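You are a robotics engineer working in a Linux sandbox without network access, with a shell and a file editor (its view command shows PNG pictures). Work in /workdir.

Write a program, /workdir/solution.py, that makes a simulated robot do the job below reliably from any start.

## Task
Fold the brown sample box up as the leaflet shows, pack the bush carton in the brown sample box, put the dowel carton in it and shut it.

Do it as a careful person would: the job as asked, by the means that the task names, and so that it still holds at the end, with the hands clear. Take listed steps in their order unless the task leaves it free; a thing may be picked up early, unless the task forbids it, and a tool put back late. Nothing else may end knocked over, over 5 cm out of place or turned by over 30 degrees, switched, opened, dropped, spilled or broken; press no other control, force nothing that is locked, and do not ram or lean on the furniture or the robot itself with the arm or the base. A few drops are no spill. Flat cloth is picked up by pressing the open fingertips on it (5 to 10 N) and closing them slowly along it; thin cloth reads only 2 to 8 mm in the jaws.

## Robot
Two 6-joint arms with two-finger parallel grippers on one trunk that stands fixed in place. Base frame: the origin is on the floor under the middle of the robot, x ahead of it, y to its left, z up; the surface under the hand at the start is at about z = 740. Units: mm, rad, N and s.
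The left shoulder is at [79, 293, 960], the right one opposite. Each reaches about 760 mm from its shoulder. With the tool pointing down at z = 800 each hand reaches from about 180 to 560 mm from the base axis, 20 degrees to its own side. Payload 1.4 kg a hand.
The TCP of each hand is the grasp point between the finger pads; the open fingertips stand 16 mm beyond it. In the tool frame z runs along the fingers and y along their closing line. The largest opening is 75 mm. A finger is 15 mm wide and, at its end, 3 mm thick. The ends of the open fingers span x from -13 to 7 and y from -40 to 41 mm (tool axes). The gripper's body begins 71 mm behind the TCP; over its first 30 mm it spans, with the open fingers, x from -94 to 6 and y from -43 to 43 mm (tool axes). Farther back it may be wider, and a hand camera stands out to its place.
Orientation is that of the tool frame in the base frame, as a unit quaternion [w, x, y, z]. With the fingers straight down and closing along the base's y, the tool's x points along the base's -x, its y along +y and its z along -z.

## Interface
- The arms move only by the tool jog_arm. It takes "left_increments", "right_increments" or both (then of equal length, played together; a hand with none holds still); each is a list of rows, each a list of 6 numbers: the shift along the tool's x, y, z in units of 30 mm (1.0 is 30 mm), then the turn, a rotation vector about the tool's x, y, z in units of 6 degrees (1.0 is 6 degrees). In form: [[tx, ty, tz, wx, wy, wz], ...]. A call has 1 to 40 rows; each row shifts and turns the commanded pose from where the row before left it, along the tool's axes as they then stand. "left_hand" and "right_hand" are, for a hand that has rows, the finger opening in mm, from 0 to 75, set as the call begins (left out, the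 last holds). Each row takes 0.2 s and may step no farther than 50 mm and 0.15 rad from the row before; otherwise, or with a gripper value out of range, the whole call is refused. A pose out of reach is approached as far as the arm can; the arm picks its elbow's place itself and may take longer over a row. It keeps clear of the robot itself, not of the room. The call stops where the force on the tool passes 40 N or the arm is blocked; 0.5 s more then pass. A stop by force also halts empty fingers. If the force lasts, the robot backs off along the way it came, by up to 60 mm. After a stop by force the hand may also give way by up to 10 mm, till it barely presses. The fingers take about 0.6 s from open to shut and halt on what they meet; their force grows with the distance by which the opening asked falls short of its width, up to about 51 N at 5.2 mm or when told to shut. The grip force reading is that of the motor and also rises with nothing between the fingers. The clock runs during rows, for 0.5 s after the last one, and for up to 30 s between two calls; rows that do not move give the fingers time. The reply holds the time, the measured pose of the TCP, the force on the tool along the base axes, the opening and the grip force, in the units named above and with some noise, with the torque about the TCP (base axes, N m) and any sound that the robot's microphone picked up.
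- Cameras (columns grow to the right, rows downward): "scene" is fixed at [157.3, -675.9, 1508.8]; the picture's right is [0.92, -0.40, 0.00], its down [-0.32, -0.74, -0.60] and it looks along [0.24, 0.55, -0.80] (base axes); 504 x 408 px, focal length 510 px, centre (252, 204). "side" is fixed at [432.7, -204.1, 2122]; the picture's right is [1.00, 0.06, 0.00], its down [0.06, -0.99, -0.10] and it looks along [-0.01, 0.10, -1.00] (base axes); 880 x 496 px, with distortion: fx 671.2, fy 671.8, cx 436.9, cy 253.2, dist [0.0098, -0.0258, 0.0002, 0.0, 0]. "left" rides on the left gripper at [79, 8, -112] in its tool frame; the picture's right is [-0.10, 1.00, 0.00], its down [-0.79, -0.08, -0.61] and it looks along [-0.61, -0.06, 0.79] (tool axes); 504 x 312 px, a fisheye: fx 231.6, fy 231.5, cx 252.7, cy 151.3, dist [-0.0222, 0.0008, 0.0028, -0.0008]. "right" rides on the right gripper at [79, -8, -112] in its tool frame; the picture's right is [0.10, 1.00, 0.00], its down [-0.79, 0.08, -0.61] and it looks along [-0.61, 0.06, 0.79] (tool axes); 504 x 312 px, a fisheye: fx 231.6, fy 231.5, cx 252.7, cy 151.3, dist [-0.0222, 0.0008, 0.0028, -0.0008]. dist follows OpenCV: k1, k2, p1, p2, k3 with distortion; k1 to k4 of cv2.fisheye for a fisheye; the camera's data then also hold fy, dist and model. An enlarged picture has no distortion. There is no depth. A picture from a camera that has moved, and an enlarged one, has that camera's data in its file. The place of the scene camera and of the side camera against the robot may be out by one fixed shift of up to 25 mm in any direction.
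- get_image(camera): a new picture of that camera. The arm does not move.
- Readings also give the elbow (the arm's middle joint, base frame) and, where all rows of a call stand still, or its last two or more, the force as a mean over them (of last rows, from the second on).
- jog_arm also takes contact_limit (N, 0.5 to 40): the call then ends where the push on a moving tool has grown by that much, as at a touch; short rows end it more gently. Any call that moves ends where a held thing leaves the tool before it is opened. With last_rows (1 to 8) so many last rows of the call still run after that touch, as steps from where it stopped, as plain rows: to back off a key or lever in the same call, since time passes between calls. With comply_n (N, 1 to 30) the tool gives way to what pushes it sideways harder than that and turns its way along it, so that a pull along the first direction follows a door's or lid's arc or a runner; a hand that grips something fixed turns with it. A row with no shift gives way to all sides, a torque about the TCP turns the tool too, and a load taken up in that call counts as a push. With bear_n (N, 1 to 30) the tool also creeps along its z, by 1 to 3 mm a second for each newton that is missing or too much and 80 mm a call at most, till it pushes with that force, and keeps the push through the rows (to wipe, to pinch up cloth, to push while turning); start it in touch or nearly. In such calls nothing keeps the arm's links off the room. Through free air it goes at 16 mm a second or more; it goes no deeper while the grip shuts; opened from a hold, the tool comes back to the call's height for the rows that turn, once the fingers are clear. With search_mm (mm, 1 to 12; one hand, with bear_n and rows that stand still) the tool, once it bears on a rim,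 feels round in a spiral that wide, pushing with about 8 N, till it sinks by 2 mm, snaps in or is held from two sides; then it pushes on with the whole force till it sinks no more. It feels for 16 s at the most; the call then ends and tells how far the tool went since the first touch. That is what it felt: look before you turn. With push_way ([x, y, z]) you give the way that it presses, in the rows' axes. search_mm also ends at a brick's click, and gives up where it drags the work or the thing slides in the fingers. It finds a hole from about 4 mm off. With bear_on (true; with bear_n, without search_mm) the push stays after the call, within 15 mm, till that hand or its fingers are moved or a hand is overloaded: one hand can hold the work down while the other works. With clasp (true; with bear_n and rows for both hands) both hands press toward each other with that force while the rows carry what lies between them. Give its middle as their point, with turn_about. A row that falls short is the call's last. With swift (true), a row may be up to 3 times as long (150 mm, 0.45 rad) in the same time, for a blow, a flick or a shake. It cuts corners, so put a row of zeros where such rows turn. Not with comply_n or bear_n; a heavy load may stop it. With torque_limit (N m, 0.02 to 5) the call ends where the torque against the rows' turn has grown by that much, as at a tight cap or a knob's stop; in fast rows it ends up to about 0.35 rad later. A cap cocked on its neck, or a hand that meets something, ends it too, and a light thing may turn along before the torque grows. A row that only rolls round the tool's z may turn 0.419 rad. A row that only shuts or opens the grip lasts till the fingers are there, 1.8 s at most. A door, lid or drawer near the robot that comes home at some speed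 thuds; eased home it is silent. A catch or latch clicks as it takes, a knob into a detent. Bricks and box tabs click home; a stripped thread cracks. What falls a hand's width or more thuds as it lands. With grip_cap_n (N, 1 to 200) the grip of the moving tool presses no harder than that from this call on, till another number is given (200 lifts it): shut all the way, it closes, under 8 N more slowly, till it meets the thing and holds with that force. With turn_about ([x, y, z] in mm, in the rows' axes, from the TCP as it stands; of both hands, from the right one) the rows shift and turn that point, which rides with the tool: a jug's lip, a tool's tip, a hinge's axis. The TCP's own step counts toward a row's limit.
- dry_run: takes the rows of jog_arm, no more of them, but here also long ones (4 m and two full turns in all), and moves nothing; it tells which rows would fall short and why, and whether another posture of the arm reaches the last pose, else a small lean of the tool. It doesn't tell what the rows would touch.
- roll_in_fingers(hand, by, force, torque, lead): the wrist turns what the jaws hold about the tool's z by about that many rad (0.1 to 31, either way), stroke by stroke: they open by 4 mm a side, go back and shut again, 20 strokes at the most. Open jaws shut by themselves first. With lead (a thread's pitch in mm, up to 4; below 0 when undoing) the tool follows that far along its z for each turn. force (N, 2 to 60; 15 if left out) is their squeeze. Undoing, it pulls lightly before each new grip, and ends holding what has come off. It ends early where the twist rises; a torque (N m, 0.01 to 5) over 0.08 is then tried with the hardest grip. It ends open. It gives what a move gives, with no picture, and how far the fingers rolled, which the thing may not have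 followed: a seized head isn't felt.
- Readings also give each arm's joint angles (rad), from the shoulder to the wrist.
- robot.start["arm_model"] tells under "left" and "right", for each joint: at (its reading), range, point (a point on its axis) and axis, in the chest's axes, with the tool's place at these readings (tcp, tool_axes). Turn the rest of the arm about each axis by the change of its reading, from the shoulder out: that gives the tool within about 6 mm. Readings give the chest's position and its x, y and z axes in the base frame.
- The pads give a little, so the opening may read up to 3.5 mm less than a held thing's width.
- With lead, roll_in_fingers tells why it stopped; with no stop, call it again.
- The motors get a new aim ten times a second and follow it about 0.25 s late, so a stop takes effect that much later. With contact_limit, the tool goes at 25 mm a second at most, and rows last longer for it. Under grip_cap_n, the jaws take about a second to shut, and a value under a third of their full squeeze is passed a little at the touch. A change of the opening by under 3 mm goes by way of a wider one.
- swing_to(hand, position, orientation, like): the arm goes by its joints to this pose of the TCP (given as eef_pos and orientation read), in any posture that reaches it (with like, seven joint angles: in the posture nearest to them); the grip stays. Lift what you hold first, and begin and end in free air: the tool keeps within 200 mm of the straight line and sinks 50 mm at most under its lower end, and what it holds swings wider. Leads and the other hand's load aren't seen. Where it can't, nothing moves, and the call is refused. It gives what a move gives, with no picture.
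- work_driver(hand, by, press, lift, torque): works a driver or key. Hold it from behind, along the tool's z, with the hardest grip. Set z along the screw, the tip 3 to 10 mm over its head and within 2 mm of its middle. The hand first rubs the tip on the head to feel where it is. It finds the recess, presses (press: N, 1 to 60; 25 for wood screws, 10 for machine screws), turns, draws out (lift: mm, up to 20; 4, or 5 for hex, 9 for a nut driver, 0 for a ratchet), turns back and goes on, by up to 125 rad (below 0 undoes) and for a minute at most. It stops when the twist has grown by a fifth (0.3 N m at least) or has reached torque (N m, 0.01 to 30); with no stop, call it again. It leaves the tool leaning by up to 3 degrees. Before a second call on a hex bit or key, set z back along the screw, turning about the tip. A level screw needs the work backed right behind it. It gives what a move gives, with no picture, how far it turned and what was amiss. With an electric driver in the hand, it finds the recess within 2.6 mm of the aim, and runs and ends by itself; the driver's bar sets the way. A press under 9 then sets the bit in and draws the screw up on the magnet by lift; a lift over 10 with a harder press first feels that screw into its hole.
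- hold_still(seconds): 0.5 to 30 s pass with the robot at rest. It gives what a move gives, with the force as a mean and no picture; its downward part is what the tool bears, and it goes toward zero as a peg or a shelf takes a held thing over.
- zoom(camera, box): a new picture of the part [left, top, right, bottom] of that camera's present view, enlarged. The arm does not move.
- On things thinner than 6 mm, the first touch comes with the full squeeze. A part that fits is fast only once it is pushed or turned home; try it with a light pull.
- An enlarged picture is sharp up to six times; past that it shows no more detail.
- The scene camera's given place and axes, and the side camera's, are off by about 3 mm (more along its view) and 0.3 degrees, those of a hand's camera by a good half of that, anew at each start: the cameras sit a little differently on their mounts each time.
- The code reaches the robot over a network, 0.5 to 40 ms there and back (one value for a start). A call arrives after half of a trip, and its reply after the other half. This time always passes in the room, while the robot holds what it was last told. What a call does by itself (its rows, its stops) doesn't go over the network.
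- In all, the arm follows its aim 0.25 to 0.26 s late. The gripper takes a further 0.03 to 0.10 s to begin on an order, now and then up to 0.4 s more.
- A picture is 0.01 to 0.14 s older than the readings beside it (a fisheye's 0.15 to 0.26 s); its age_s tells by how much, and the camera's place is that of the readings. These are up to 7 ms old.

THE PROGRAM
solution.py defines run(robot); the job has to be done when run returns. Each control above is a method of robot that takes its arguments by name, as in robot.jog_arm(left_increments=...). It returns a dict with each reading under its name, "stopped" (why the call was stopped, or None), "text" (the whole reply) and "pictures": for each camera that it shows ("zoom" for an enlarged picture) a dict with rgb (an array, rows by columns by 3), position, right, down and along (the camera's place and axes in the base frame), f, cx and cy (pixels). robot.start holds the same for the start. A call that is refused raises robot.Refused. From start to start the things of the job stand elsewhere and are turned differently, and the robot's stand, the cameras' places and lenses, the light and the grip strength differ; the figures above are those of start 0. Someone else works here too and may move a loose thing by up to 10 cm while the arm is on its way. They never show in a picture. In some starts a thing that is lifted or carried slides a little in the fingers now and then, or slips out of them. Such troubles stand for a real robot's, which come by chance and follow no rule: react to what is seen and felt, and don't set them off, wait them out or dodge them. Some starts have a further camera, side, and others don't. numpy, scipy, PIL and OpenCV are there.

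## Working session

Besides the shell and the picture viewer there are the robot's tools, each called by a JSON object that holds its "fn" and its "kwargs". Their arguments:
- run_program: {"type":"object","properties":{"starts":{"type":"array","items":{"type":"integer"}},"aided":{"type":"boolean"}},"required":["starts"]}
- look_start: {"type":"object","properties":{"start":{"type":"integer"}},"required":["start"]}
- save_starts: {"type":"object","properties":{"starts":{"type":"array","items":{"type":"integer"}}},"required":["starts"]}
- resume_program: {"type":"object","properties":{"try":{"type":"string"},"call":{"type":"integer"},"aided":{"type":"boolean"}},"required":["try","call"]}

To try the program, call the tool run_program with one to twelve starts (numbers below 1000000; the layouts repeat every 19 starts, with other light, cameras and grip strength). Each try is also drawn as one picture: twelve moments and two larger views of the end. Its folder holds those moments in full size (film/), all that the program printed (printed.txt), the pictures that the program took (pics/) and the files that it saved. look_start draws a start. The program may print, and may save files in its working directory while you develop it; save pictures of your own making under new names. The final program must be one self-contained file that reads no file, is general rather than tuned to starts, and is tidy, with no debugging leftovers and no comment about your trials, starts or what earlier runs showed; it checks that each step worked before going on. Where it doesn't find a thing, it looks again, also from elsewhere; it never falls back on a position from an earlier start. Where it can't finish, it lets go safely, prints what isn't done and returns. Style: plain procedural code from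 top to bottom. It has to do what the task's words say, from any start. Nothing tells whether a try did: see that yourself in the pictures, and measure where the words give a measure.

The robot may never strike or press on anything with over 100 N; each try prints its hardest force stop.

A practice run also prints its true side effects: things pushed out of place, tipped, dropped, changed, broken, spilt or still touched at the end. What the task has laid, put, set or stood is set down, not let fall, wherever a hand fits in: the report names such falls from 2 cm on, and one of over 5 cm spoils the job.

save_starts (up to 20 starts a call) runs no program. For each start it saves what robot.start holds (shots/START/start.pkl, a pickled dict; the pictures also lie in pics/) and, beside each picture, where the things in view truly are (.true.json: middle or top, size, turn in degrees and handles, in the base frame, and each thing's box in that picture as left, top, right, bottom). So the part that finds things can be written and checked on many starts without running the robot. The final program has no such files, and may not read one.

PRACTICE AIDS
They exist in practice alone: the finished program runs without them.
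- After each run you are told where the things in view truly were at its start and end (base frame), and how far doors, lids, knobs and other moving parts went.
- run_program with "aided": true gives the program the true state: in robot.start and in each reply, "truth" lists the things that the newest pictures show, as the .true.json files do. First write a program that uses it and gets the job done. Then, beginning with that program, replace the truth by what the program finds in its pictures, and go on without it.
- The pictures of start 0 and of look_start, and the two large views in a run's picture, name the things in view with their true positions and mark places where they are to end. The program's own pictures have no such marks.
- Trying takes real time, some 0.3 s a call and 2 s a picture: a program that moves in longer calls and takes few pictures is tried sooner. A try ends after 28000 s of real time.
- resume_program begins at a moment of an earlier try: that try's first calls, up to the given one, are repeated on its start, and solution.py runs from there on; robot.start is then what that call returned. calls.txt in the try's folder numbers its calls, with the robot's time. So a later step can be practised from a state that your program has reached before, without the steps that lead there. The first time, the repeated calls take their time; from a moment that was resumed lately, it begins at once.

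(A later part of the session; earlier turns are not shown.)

```bash
cd /workdir; ls; wc dev/parts/*.py; cat solution.py
```

```text
dev
pics
runs
shots
solution.py
start0
  433  2285 17040 dev/parts/a_base.py
  246  1656 12992 dev/parts/b_vision.py
  363  2249 16914 dev/parts/c_setup.py
  336  2063 15475 dev/parts/d_fold.py
  218  1156  9306 dev/parts/e_shut.py
   40   166  1496 dev/parts/z_run.py
 1636  9575 73223 total
import sys; sys.path.insert(0,'/workdir/dev')
import wrap
def run(robot):
    wrap.job(robot,['find_blank','park_cartons','lay_out_blank','fold_sides','fold_ears','fold_front','crease_lid','raise_back','pack_bush','pack_dowel','shut_box'],fails=12)
```

```bash
cd /workdir/dev; cat parts/a_base.py; cat wrap.py
```

```text
"""Fold the brown sample box, pack the bush carton and the dowel carton in it, and shut it.

Lengths are in mm, forces in N, hinge and tool angles in degrees, joint angles in rad.
The box frame lies on the table under the middle of the base: +y toward the lid, +x toward the robot.
The steps are written for a lid that points to the robot's right. If it points to the left, readings
and orders are mirrored (S.side = -1), so that the hands swap their parts.
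"""
import re
from itertools import accumulate, product
from types import SimpleNamespace

import cv2
import numpy as np
from scipy.optimize import least_squares
from scipy.spatial.transform import Rotation

S = SimpleNamespace()
TABLE = 740
HANDS = ('left', 'right')
OTHER = {'left': 'right', 'right': 'left'}
JOINTS = [0, 1, 3, 4, 5, 6]
STIFFNESS = np.array([80, 80, 80, 10, 10, 10.0])
TIP = (0, 0, 16)
FULL_GRIP = 200

# Spread of an arm's errors: joint zeros, place of its foot, sag, place and turn of its camera.
ARM_SPREAD = np.r_[[.015] * 3, [.045] * 3, [15] * 3, .0003, .001, .001, [.005] * 3, [1.5] * 3, [.003] * 3]

CARTONS = {'bush': (85, 48, 17), 'dowel': (75, 46, 17)}
SIDE = np.array([(91.5, -73.8), (146.8, -73.8), (146.8, 73.8), (91.5, 73.8)])
EAR = np.array([(94.6, 73.3), (144.8, 73.3), (144.8, 112.5), (135, 133.2), (94.6, 133.2)])
WING = np.array([(87, 138.2), (93.5, 139.8), (100.5, 143.3), (109, 150), (117, 158.3), (126, 172.5),
                 (134.2, 189.5), (134.2, 249.6), (87, 268.3)])


def whole(half):
    """The outline whose half at +x is given."""
    return np.r_[half, np.array(half)[::-1] * (-1, 1)]


# The blank. name: (panel it hangs on, point on the crease, direction of the crease, outline)
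PANELS = {
    'base': (None, (0, 0), (1, 0), whole([(91.5, -76.5), (91.5, 76.5)])),
    'near side': ('base', (91.5, 0), (0, -1), SIDE),
    'far side': ('base', (-91.5, 0), (0, 1), SIDE[::-1] * (-1, 1)),
    'near front ear': ('near side', (0, -73.3), (-1, 0), EAR[::-1] * (1, -1)),
    'far front ear': ('far side', (0, -73.3), (-1, 0), -EAR),
    'near back ear': ('near side', (0, 73.3), (1, 0), EAR),
    'far back ear': ('far side', (0, 73.3), (1, 0), EAR[::-1] * (-1, 1)),
    'front': ('base', (0, -76.5), (-1, 0), whole([(92.8, -132.2), (92.8, -76.5)])),
    'top': ('front', (0, -131.5), (-1, 0), whole([(88.7, -138.4), (88.7, -131.5)])),
    'inner': ('top', (0, -138.4), (-1, 0), whole([(33, -192.1), (34.7, -195), (65.8, -195), (67.5, -192.1),
                                                  (86, -192.1), (88.6, -138.4)])),
    'back': ('base', (0, 76.5), (1, 0), whole([(91.5, 76.5), (91.5, 132.2)])),
    'lid': ('back', (0, 131.7), (1, 0), whole([(87.7, 131.7), (87.7, 275)])),
    'near wing': ('lid', (87, 0), (0, -1), WING),
    'far wing': ('lid', (-87, 0), (0, 1), WING[::-1] * (-1, 1)),
    'flap': ('lid', (0, 274.8), (1, 0), whole([(82.3, 274.8), (70.3, 321.5)])),
}


# ---------------------------------------------------------------- geometry

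def pose(R=np.eye(3), p=(0, 0, 0)):
    T = np.eye(4)
    T[:3, :3], T[:3, 3] = R, p
    return T


def rot(vector):
    return cv2.Rodrigues(np.asarray(vector, float))[0]


def spin(x=0, y=0, z=0):
    return rot(np.radians([x, y, z]))


def rotvec(R):
    v = np.array([R[2, 1] - R[1, 2], R[0, 2] - R[2, 0], R[1, 0] - R[0, 1]]) / 2
    sine = np.linalg.norm(v)
    return v * np.arctan2(sine, (R[0, 0] + R[1, 1] + R[2, 2] - 1) / 2) / max(sine, 1e-12)


def inv(T):
    return pose(T[:3, :3].T, -T[:3, :3].T @ T[:3, 3])


def apply(T, points):
    return np.asarray(points, float) @ T[:3, :3].T + T[:3, 3]


def difference(A, B):
    """Shift and turn from pose A to pose B, in the axes of A."""
    D = inv(A) @ B
    return np.r_[D[:3, 3], rotvec(D[:3, :3])]


def between(A, B, t):
    d = difference(A, B) * t
    return A @ pose(rot(d[3:]), d[:3])


def raised(T, height):
    return pose(p=(0, 0, height)) @ T


def on_table(x, y, yaw):
    return pose(spin(z=yaw), (x, y, TABLE))


def place_of(T):
    return np.array([T[0, 3], T[1, 3], np.degrees(np.arctan2(T[1, 0], T[0, 0])) % 360])


def hinge(axis, point, degrees):
    R = rot(np.radians(degrees) * np.asarray(axis))
    return pose(R, point - R @ point)


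def panel_frames(angles):
    frames = {None: np.eye(4)}
    for name, (parent, point, axis, _) in PANELS.items():
        frames[name] = frames[parent]
        if angles.get(name):
            frames[name] = frames[parent] @ hinge((*axis, 0), (*point, 1.5), angles[name])
    return frames


def facing(azimuth, pitch=0, roll=0):
    """Fingers down and the camera toward this azimuth; with pitch > 0 the fingertips lead that way."""
    return spin(z=azimuth) @ spin(y=-pitch) @ spin(x=roll) @ np.diag([1, -1, -1])


def at(R, point, tip=TIP):
    """The tool pose that brings this point of the tool to that place."""
    return pose(R, point - R @ tip)


def push(T, force=(0, 0, 0), tip=TIP):
    """A waypoint: a tool pose, and the force (base axes) to exert at a point of the tool."""
    return T, np.r_[force, np.cross(T[:3, :3] @ tip, force) / 1000]


# ---------------------------------------------------------------- the arms

def real(hand):
    return hand if S.side > 0 else OTHER[hand]


def mirrored(T):
    M = np.diag([1, S.side, 1, 1])
    return M @ T @ M


def reading(hand, name):
    return S.reply[f'{real(hand)}_{name}']


def read_pose(hand):
    R = Rotation.from_quat(np.roll(reading(hand, 'orientation'), -1)).as_matrix()
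    return mirrored(pose(R, reading(hand, 'eef_pos')))


def load_arms(side):
    S.side = side
    S.arm, S.error, S.command, S.goal, S.joints, S.bias, S.settled = ({} for _ in range(7))
    for hand in HANDS:
        model = S.start['arm_model'][real(hand)]
        chest = np.array(S.start['chest position'])
        points = (np.array(model['point'])[JOINTS] + chest) * (1, side, 1)
        axes = np.array(model['axis'])[JOINTS] * (side, 1, side)
        axes /= np.linalg.norm(axes, axis=1, keepdims=True)
        twists = np.zeros((6, 4, 4))
        twists[:, :3, :3] = np.cross(np.eye(3), axes[:, None])
        twists[:, :3, 3] = np.cross(points, axes)
        u, _, vt = np.linalg.svd(np.array(model['tool_axes']).T)
        low, high = np.array(model['range'])[JOINTS].T
        S.arm[hand] = SimpleNamespace(at=np.array(model['at'])[JOINTS], low=low, high=high, points=points,
                                      axes=axes, twists=twists, tool=mirrored(pose(u @ vt, model['tcp'] + chest)))
        S.error[hand] = np.zeros(21)
        restart(hand)


def forward(hand, q):
    """Tool pose, points on the joint axes, and the axes, by the robot's own model."""
    arm = S.arm[hand]
    d = (q - arm.at)[:, None, None]
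    steps = np.eye(4) + np.sin(d) * arm.twists + (1 - np.cos(d)) * (arm.twists @ arm.twists)
    F = np.array(list(accumulate(steps, np.matmul)))
    R = F[:, :3, :3]
    return F[-1] @ arm.tool, (R @ arm.points[..., None])[..., 0] + F[:, :3, 3], (R @ arm.axes[..., None])[..., 0]


def jacobian(T, points, axes):
    return np.c_[np.cross(axes, T[:3, 3] - points), axes].T


def inverse(hand, goal, q):
    arm = S.arm[hand]
    weight = np.array([1, 1, 1, 200, 200, 200])
    for _ in range(40):
        T, points, axes = forward(hand, q)
        miss = weight * np.r_[goal[:3, 3] - T[:3, 3], rotvec(goal[:3, :3] @ T[:3, :3].T)]
        if np.linalg.norm(miss) < 0.05:
            break
        J = weight[:, None] * jacobian(T, points, axes)
        d = np.linalg.solve(J.T @ J + 25 * np.eye(6), J.T @ miss)
        q = q + d * min(1, 0.5 / abs(d).max())
        q[[2, 4]] = np.clip(q, arm.low, arm.high)[[2, 4]]
        q[5] = (q[5] + np.pi) % (2 * np.pi) - np.pi
    return q, np.linalg.norm(miss)


def gravity(hand, q):
    """The torque that the arm's own weight puts on each joint."""
    T, points, axes = forward(hand, q)
    centres = np.r_[(points[1:5] + points[2:]) / 2, [apply(T, (-40, 0, -90))]]
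    weights = np.triu(np.ones((6, 5)), -1) * (1.47, 0.98, 0.47, 0.4, 0.55) * 9.81
    lever = weights @ centres - weights.sum(1, keepdims=True) * points
    return (lever[:, 0] * axes[:, 1] - lever[:, 1] * axes[:, 0]) / 1000


def true_pose(hand, q, error=None):
    """Where the tool really is at these joint readings."""
    e = S.error[hand] if error is None else error
    return pose(p=e[6:9]) @ forward(hand, q + e[:6] + e[9:15] * gravity(hand, q))[0]


def solve(hand, goal, q):
    """Joint readings at which the tool really is at the goal, and by how much it falls short."""
    e, arm = S.error[hand], S.arm[hand]
    q, miss = inverse(hand, pose(p=-e[6:9]) @ goal, q + e[:6])
    q = q - e[:6] - e[9:15] * gravity(hand, q - e[:6])
    return q, miss + 200 * abs(q - np.clip(q, arm.low, arm.high)).sum()


def read_joints(hand):
    return inverse(hand, read_pose(hand), np.array(reading(hand, 'joint angles'))[JOINTS])[0]


def where(hand):
    return true_pose(hand, read_joints(hand))


def restart(hand):
    """Go on from the measured pose, as the robot does after a stop."""
    S.command[hand], S.joints[hand] = read_pose(hand), read_joints(hand)
    S.goal[hand], S.bias[hand], S.settled[hand] = push(where(hand)), np.zeros(6), 0


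def settle(hand):
    """The robot's commanded pose is not told, but in free air the readings scatter round it."""
    S.settled[hand] += 1
    S.command[hand] = between(S.command[hand], read_pose(hand), max(1 / S.settled[hand], 0.15))


def give(hand, q, wrench):
    """How far beyond q the soft joints must be sent so that the tool exerts this wrench."""
    return jacobian(*forward(hand, q)).T @ (wrench / (1000, 1000, 1000, 1, 1, 1)) / STIFFNESS


def trim(hand, share=1.0):
    """Add what the joints still lack to the orders that follow."""
    S.bias[hand] = S.bias[hand] + share * (S.joints[hand] - read_joints(hand))


def pieces(A, B, step, turn):
    d = difference(A, B)
    return int(np.ceil(max(1, np.linalg.norm(d[:3]) / step, np.degrees(np.linalg.norm(d[3:])) / turn)))


def waypoints(path):
    return [w if isinstance(w, tuple) else push(w) for w in (path if isinstance(path, list) else [path])]


def refined(hand, path, step, turn):
    (A, a), rows = S.goal[hand], []
    for B, b in waypoints(path):
        n = max(pieces(A, B, step, turn), int(np.ceil(np.linalg.norm((b - a)[:3]) / 2)))
        rows += [(between(A, B, t), a + (b - a) * t) for t in np.arange(1, n + 1) / n]
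        A, a = B, b
    return rows


def plan_rows(ways, slack):
    """For each row: its waypoint's number, and each hand's increments, command and joints."""
    rows, command, joints = [], dict(S.command), dict(S.joints)
    for k, goals in enumerate(zip(*ways.values())):
        aims = {}
        for hand, (T, wrench) in zip(ways, goals):
            joints[hand], miss = solve(hand, T, joints[hand])
            if miss > slack:
                raise RuntimeError(f'the {real(hand)} hand cannot reach its goal')
            q = joints[hand] + give(hand, joints[hand], wrench) + S.bias[hand]
            aims[hand] = forward(hand, np.clip(q, S.arm[hand].low + 0.01, S.arm[hand].high - 0.01))[0]
        for left in range(max(pieces(command[hand], aims[hand], 48, 8.4) for hand in ways), 0, -1):
            row = {}
            for hand in ways:
                T = between(command[hand], aims[hand], 1 / left)
                d = difference(mirrored(command[hand]), mirrored(T))
                row[hand] = (np.r_[d[:3] / 30, np.degrees(d[3:]) / 6].tolist(), T, joints[hand])
                command[hand] = T
            rows.append((k, row))
    return rows


def play(ways, options, slack):
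    """Send the rows. Where the robot stops, return the waypoint's number and the reason."""
    rows = plan_rows(ways, slack)
    for first in range(0, len(rows), 40):
        part = rows[first:first + 40]
        orders = {f'{real(hand)}_increments': [row[hand][0] for _, row in part] for hand in ways}
        S.reply = S.robot.jog_arm(**orders, **options)
        k, row = part[-1]
        for hand in ways:
            (_, S.command[hand], S.joints[hand]), S.goal[hand] = row[hand], ways[hand][k]
        if S.reply['stopped']:
            number = re.search(r'row (\d+)', S.reply['stopped'])
            return part[min(int(number[1]), len(part)) - 1 if number else -1][0], S.reply['stopped']
        if 'out of reach' in S.reply['text']:
            return k, 'a row fell short'
    return None


def take_stop(reason):
    """After a stop both arms go on from where they are. Card that slides in the fingers stops them harmlessly."""
    bias = dict(S.bias)
    for hand in HANDS:
        restart(hand)
    if 'left the tool' not in reason:
        raise RuntimeError(reason)
    S.bias = bias


def move(paths, grip=None, cap=None, step=25, turn=7, still=0, slack=3):
    """Move each hand through its waypoints; the fingers begin to move as the call begins."""
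    ways = {hand: refined(hand, path, step, turn) for hand, path in paths.items()}
    options = {f'{real(hand)}_hand': float(np.clip(w, 0, 75)) for hand, w in (grip or {}).items()}
    if cap:
        options['grip_cap_n'] = cap
    for _ in range(4):
        n = max(map(len, ways.values())) + still
        ways = {hand: way + way[-1:] * (n - len(way)) for hand, way in ways.items()}
        stop = play(ways, options, slack)
        if not stop:
            return
        ways = {hand: ways[hand][stop[0]:] if hand in ways else [S.goal[hand]] for hand in HANDS}
        still = 0
        take_stop(stop[1])
    raise RuntimeError(stop[1])


def fingers(hand, width, cap=None):
    """Open or shut the fingers with the arms at rest."""
    orders = {f'{real(hand)}_increments': [[0] * 6], f'{real(hand)}_hand': float(np.clip(width, 0, 75))}
    S.reply = S.robot.jog_arm(**orders, **({'grip_cap_n': cap} if cap else {}))
    if S.reply['stopped']:
        goals = dict(S.goal)
        take_stop(S.reply['stopped'])
        move(goals)


def wait(seconds):
    S.reply = S.robot.hold_still(seconds=seconds)


def travel(goals, grip=None, still=0):
    """Through free air by the joints, never under the straight line's height, with the grip cap lifted."""
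    paths = {}
    for hand, goal in goals.items():
        q0, z0 = S.joints[hand], S.goal[hand][0][2, 3]
        q1 = solve(hand, goal, solve(hand, goal, q0)[0])[0]
        n = int(np.ceil(abs(q1 - q0).max() / 0.12))
        poses = [(true_pose(hand, q0 + (q1 - q0) * k / n), z0 + (goal[2, 3] - z0) * k / n) for k in range(1, n)]
        paths[hand] = [raised(T, max(0, z - T[2, 3])) for T, z in poses] + [goal]
    move(paths, grip, FULL_GRIP if grip else None, step=45, turn=8.2, still=still, slack=12)
    for hand in goals:
        settle(hand)


def homeward(hand, point):
    """The azimuth from this point to the hand's shoulder."""
    d = S.arm[hand].points[0] - point
    return np.degrees(np.arctan2(d[1], d[0]))


def span(hand, point):
    return np.linalg.norm((S.arm[hand].points[0] - point)[:2])


def leaning(hand, point, lean, twist=0):
    """Fingertips on this point, the hand leaning toward its shoulder."""
    return at(facing(homeward(hand, point), -lean) @ spin(z=-twist), point)


def spheres(hand, q):
    """Centres and radii of spheres round the gripper's body, its camera and the arm."""
    T, points, _ = forward(hand, q)
    body = [(x, y, -86, 16) for x in (-79, -56, -32, -9) for y in (-28, 0, 28)]
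    body += [(-45, 0, z, 32) for z in (-125, -145, -165)] + [(84, 0, -118, 22)]
    body = np.array(body + [(x, 0, -123, 10) for x in range(0, 70, 15)], float)
    links = np.r_[np.linspace(points[4], points[3], 4), np.linspace(points[3], points[2], 9)]
    return np.r_[apply(T, body[:, :3]), links], np.r_[body[:, 3], [42] * 4, [34] * 9]


def margin(hand, path, alone=False):
    """About how many mm there are to spare on these waypoints: to joint limits, robot, table and other hand."""
    arm, q, spare = S.arm[hand], S.joints[hand], []
    others, their_radii = spheres(OTHER[hand], S.joints[OTHER[hand]])
    for T, wrench in waypoints(path):
        q, miss = solve(hand, T, solve(hand, T, q)[0])
        if miss > 1:
            return -100 - miss
        sent = q + give(hand, q, wrench)
        centres, radii = spheres(hand, sent)
        beside_trunk = abs(centres[:, 2] - 830) < 40 + radii
        spare += [200 * min(*(np.minimum(q, sent) - arm.low), *(arm.high - np.maximum(q, sent))) - 10,
                  np.min((centres[:, 0] - radii)[beside_trunk], initial=999) - 190]
        centres, radii = spheres(hand, q)
        spare.append((centres[:, 2] - radii).min() - TABLE + 5)
        if not alone:
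            spare.append((np.linalg.norm(centres[:, None] - others, axis=2) - radii[:, None] - their_radii).min() - 28)
    return min(spare)


def choose(hand, path, options, enough=8, alone=False):
    """The first of the options whose path(*option) has enough margin, else the best; and that margin."""
    tried = []
    for option in options:
        tried.append((margin(hand, path(*option), alone), option))
        if tried[-1][0] >= enough:
            break
    return max(tried, key=lambda t: t[0])[::-1]
"""development wrapper: logs calls, pictures and state; not part of the final program"""
import sys,glob,copy,pickle,time,types,traceback,os
import numpy as np
np.set_printoptions(suppress=True,linewidth=220)
def build():
    src='\n\n'.join(open(f).read().rstrip('\n')+'\n' for f in sorted(glob.glob('/workdir/dev/parts/*.py')))
    return src
def load(src=None,path='<sol>'):
    m=types.ModuleType('sol');exec(compile(src or build(),path,'exec'),m.__dict__);return m
NAMES={'right side':'near side','left side':'far side','right front ear':'near front ear','left front ear':'far front ear','right back ear':'near back ear','left back ear':'far back ear','front wall':'front','wall top':'top','inner wall':'inner','back wall':'back','lid':'lid','right lid wing':'near wing','left lid wing':'far wing','lid flap':'flap'}
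def truth(t,side=1):
    """(place, angles, cartons, tilt) in the virtual world"""
    if not t: return None,{},{},0
    d={e['name']:e for e in t};ang={};P=[];Q=[]
    for k,n in NAMES.items():
        e=d.get('brown sample box '+k)
        if e is None: continue
        if side<0: n=n.replace('near','@').replace('far','near').replace('@','far')
        ang[n]=e['now']
        p={'near side':(91.5,0),'far side':(-91.5,0),'front':(0,-76.5),'back':(0,76.5)}.get(n)
        if p: P.append(p);Q.append(np.array(e['pivot'][:2])*(1,side))
    b=d.get('brown sample box');place=None
    if b: P.append((0,0));Q.append(np.array(b['centre'][:2])*(1,side))
    if len(P)>1:
        P=np.array(P)@[1,1j];Q=np.array(Q)@[1,1j]
        y=np.angle(((Q-Q.mean())*np.conj(P-P.mean())).sum());c=Q.mean()-P.mean()*np.exp(1j*y)
        place=np.array([c.real,c.imag,np.degrees(y)%360])
    cart={n:np.array([e['centre'][0],side*e['centre'][1],side*e['yaw'],e['centre'][2],e.get('tilt',0)]) for n in ('bush','dowel') for e in [d.get(n+' carton')] if e}
    return place,ang,cart,(b or {}).get('tilt',0)
class Proxy:
    def __init__(s,robot,sol,n=0):
        s.r=robot;s.sol=sol;s.n=n;s.start=robot.start;s.Refused=robot.Refused;s.hist={};s.log=[];s.pics=[];s.marks={};s.truth=robot.start.get('truth');s.t=robot.start.get('time_s',0);s.tag=''
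    def state(s): return {k:(v if k in('start','arm','sets') else copy.deepcopy(v)) for k,v in vars(s.sol.S).items() if k not in('robot','reply')}
    def __getattr__(s,name):
        def call(**a):
            S=s.sol.S;s.hist[s.n]=s.state()
            r=getattr(s.r,name)(**a);s.n+=1;s.t=r.get('time_s',s.t);s.truth=r.get('truth',s.truth)
            st=[f.name for f in traceback.extract_stack()[:-1] if f.filename.endswith('sol.py')]
            e=dict(n=s.n,name=name,args={k:(v if not k.endswith('ments') else len(v)) for k,v in a.items()},r={k:v for k,v in r.items() if k!='pictures'},stack=st,tag=s.tag)
            s.log.append(e)
            for k,p in r.get('pictures',{}).items(): s.pics.append(dict(n=s.n,cam=a.get('camera'),pic=p,stack=st))
            extra=[l for l in r['text'].split('\n') if l and not l.startswith(('left_','right_','time_s','chest','left joints','right joints','stops so far','truth'))]
            if extra and name!='get_image' and name!='zoom' and 'left the tool' not in extra[0]: print(f'  [{s.n}] {st[-4:-2]}',' | '.join(extra)[:170])
            return r
        return call
    def save(s):
        s.hist[s.n]=s.state()
        pickle.dump(dict(hist=s.hist,log=s.log,pics=s.pics,marks=s.marks),open('dev.pkl','wb'))
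def folder(run): return glob.glob(f'/workdir/runs/{run:03d}_*')[0]
def data(run): return pickle.load(open(folder(run)+'/dev.pkl','rb'))
def setup(robot):
    src=build();path=os.path.abspath('sol.py');open(path,'w').write(src);sol=load(src,path)
    return sol,Proxy(robot,sol)
def say(*a): print(*a,file=open('notes.txt','a'))
def instrument(m,P):
    """print what the program believes beside the truth"""
    S=m.S;look=m.look;choose=m.choose
    def short(n): return ''.join(w[0] for w in n.split()[:-1])+n.split()[-1][:4]
    def tr(): return truth(P.truth,S.side)
    def lk(h,*u):
        t=time.time();ok=look(h,*u);p,a,c,tilt=tr()
        d='' if p is None else ' d'+str(((S.place-p+180)%360-180).round(1))
        say(f'{P.n} t{P.t:.0f} look {h[0]}',ok if not ok else '',S.place.round().astype(int),d,' '.join(f"{short(n)} {S.angles[n]:.0f}/{a.get(n,float('nan')):.0f}" for n in m.PANELS if n in u or (n in a and abs(a[n]-S.angles[n])>4)),f'tilt{tilt}'*(tilt>1))
        return ok
    m.look=lk
    sc=m.see_carton
    def see(h,name,hover):
        ok=sc(h,name,hover);c=tr()[2].get(name);p=S.cartons[name]
        say(f'{P.n} t{P.t:.0f} carton',name,h[0],ok,p.round().astype(int),'' if c is None else ((p-c[:3]+90)%180-90).round(1));return ok
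    m.see_carton=see
    def ch(h,path,options,*a,**k):
        r=choose(h,path,options,*a,**k);who=traceback.extract_stack()[-2].name
        if not who.startswith('way_to') and (r[1]<5 or P.verbose): say('  choose',who,h[0],r[0],round(r[1]))
        return r
    m.choose=ch;P.verbose=False
class Abort(Exception): pass
def job(robot,steps,resume=None,extra=None,fails=2):
    """steps: names of step functions (or (name,args)); resume: (run, step name or call number)"""
    m,P=setup(robot);S=m.S;t0=time.time();instrument(m,P);m.P=P
    try:
        if resume:
            d=data(resume[0],robot) ;n=d['marks'].get(resume[1],resume[1]);vars(S).update(copy.deepcopy(d['hist'][n] if n not in d.get('at',{}) else d['at'][n]))
            S.robot=P;S.reply=robot.start;P.n=n;P.hist={k:v for k,v in d['hist'].items() if k<=n};P.marks={k:v for k,v in d['marks'].items() if v<=n}
        else: m.begin(P)
        if extra: extra(m,P)
        rt=m.retreat;cnt=[0]
        def retreat():
            cnt[0]+=1
            if cnt[0]>fails: raise Abort()
            rt()
        m.retreat=retreat
        for name in steps:
            P.marks[name]=P.n
            ok=name(m,P) if callable(name) else m.attempt(getattr(m,name))
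            if callable(name): del P.marks[name]
            p,a,c,_=truth(P.truth,S.side)
            print(f"== {getattr(name,'__name__',name)} {ok} call {P.n} t{P.t:.0f}",'' if p is None else p.round().astype(int))
            if ok is False: break
        print('wall',round(time.time()-t0),' '.join(f'{k}:{v:.0f}' for k,v in truth(P.truth,S.side)[1].items()))
    except Abort: print('ABORT',P.n)
    finally: P.save()
def data(run,robot=None):
    fs=glob.glob(f'/workdir/runs/{run:03d}_*') if isinstance(run,int) else glob.glob(f'/workdir/runs/{run}')
    if len(fs)>1: fs=[f for f in fs if f.split('_')[-1]==os.getcwd().split('_')[-1]]
    return pickle.load(open(fs[0]+'/dev.pkl','rb'))
```

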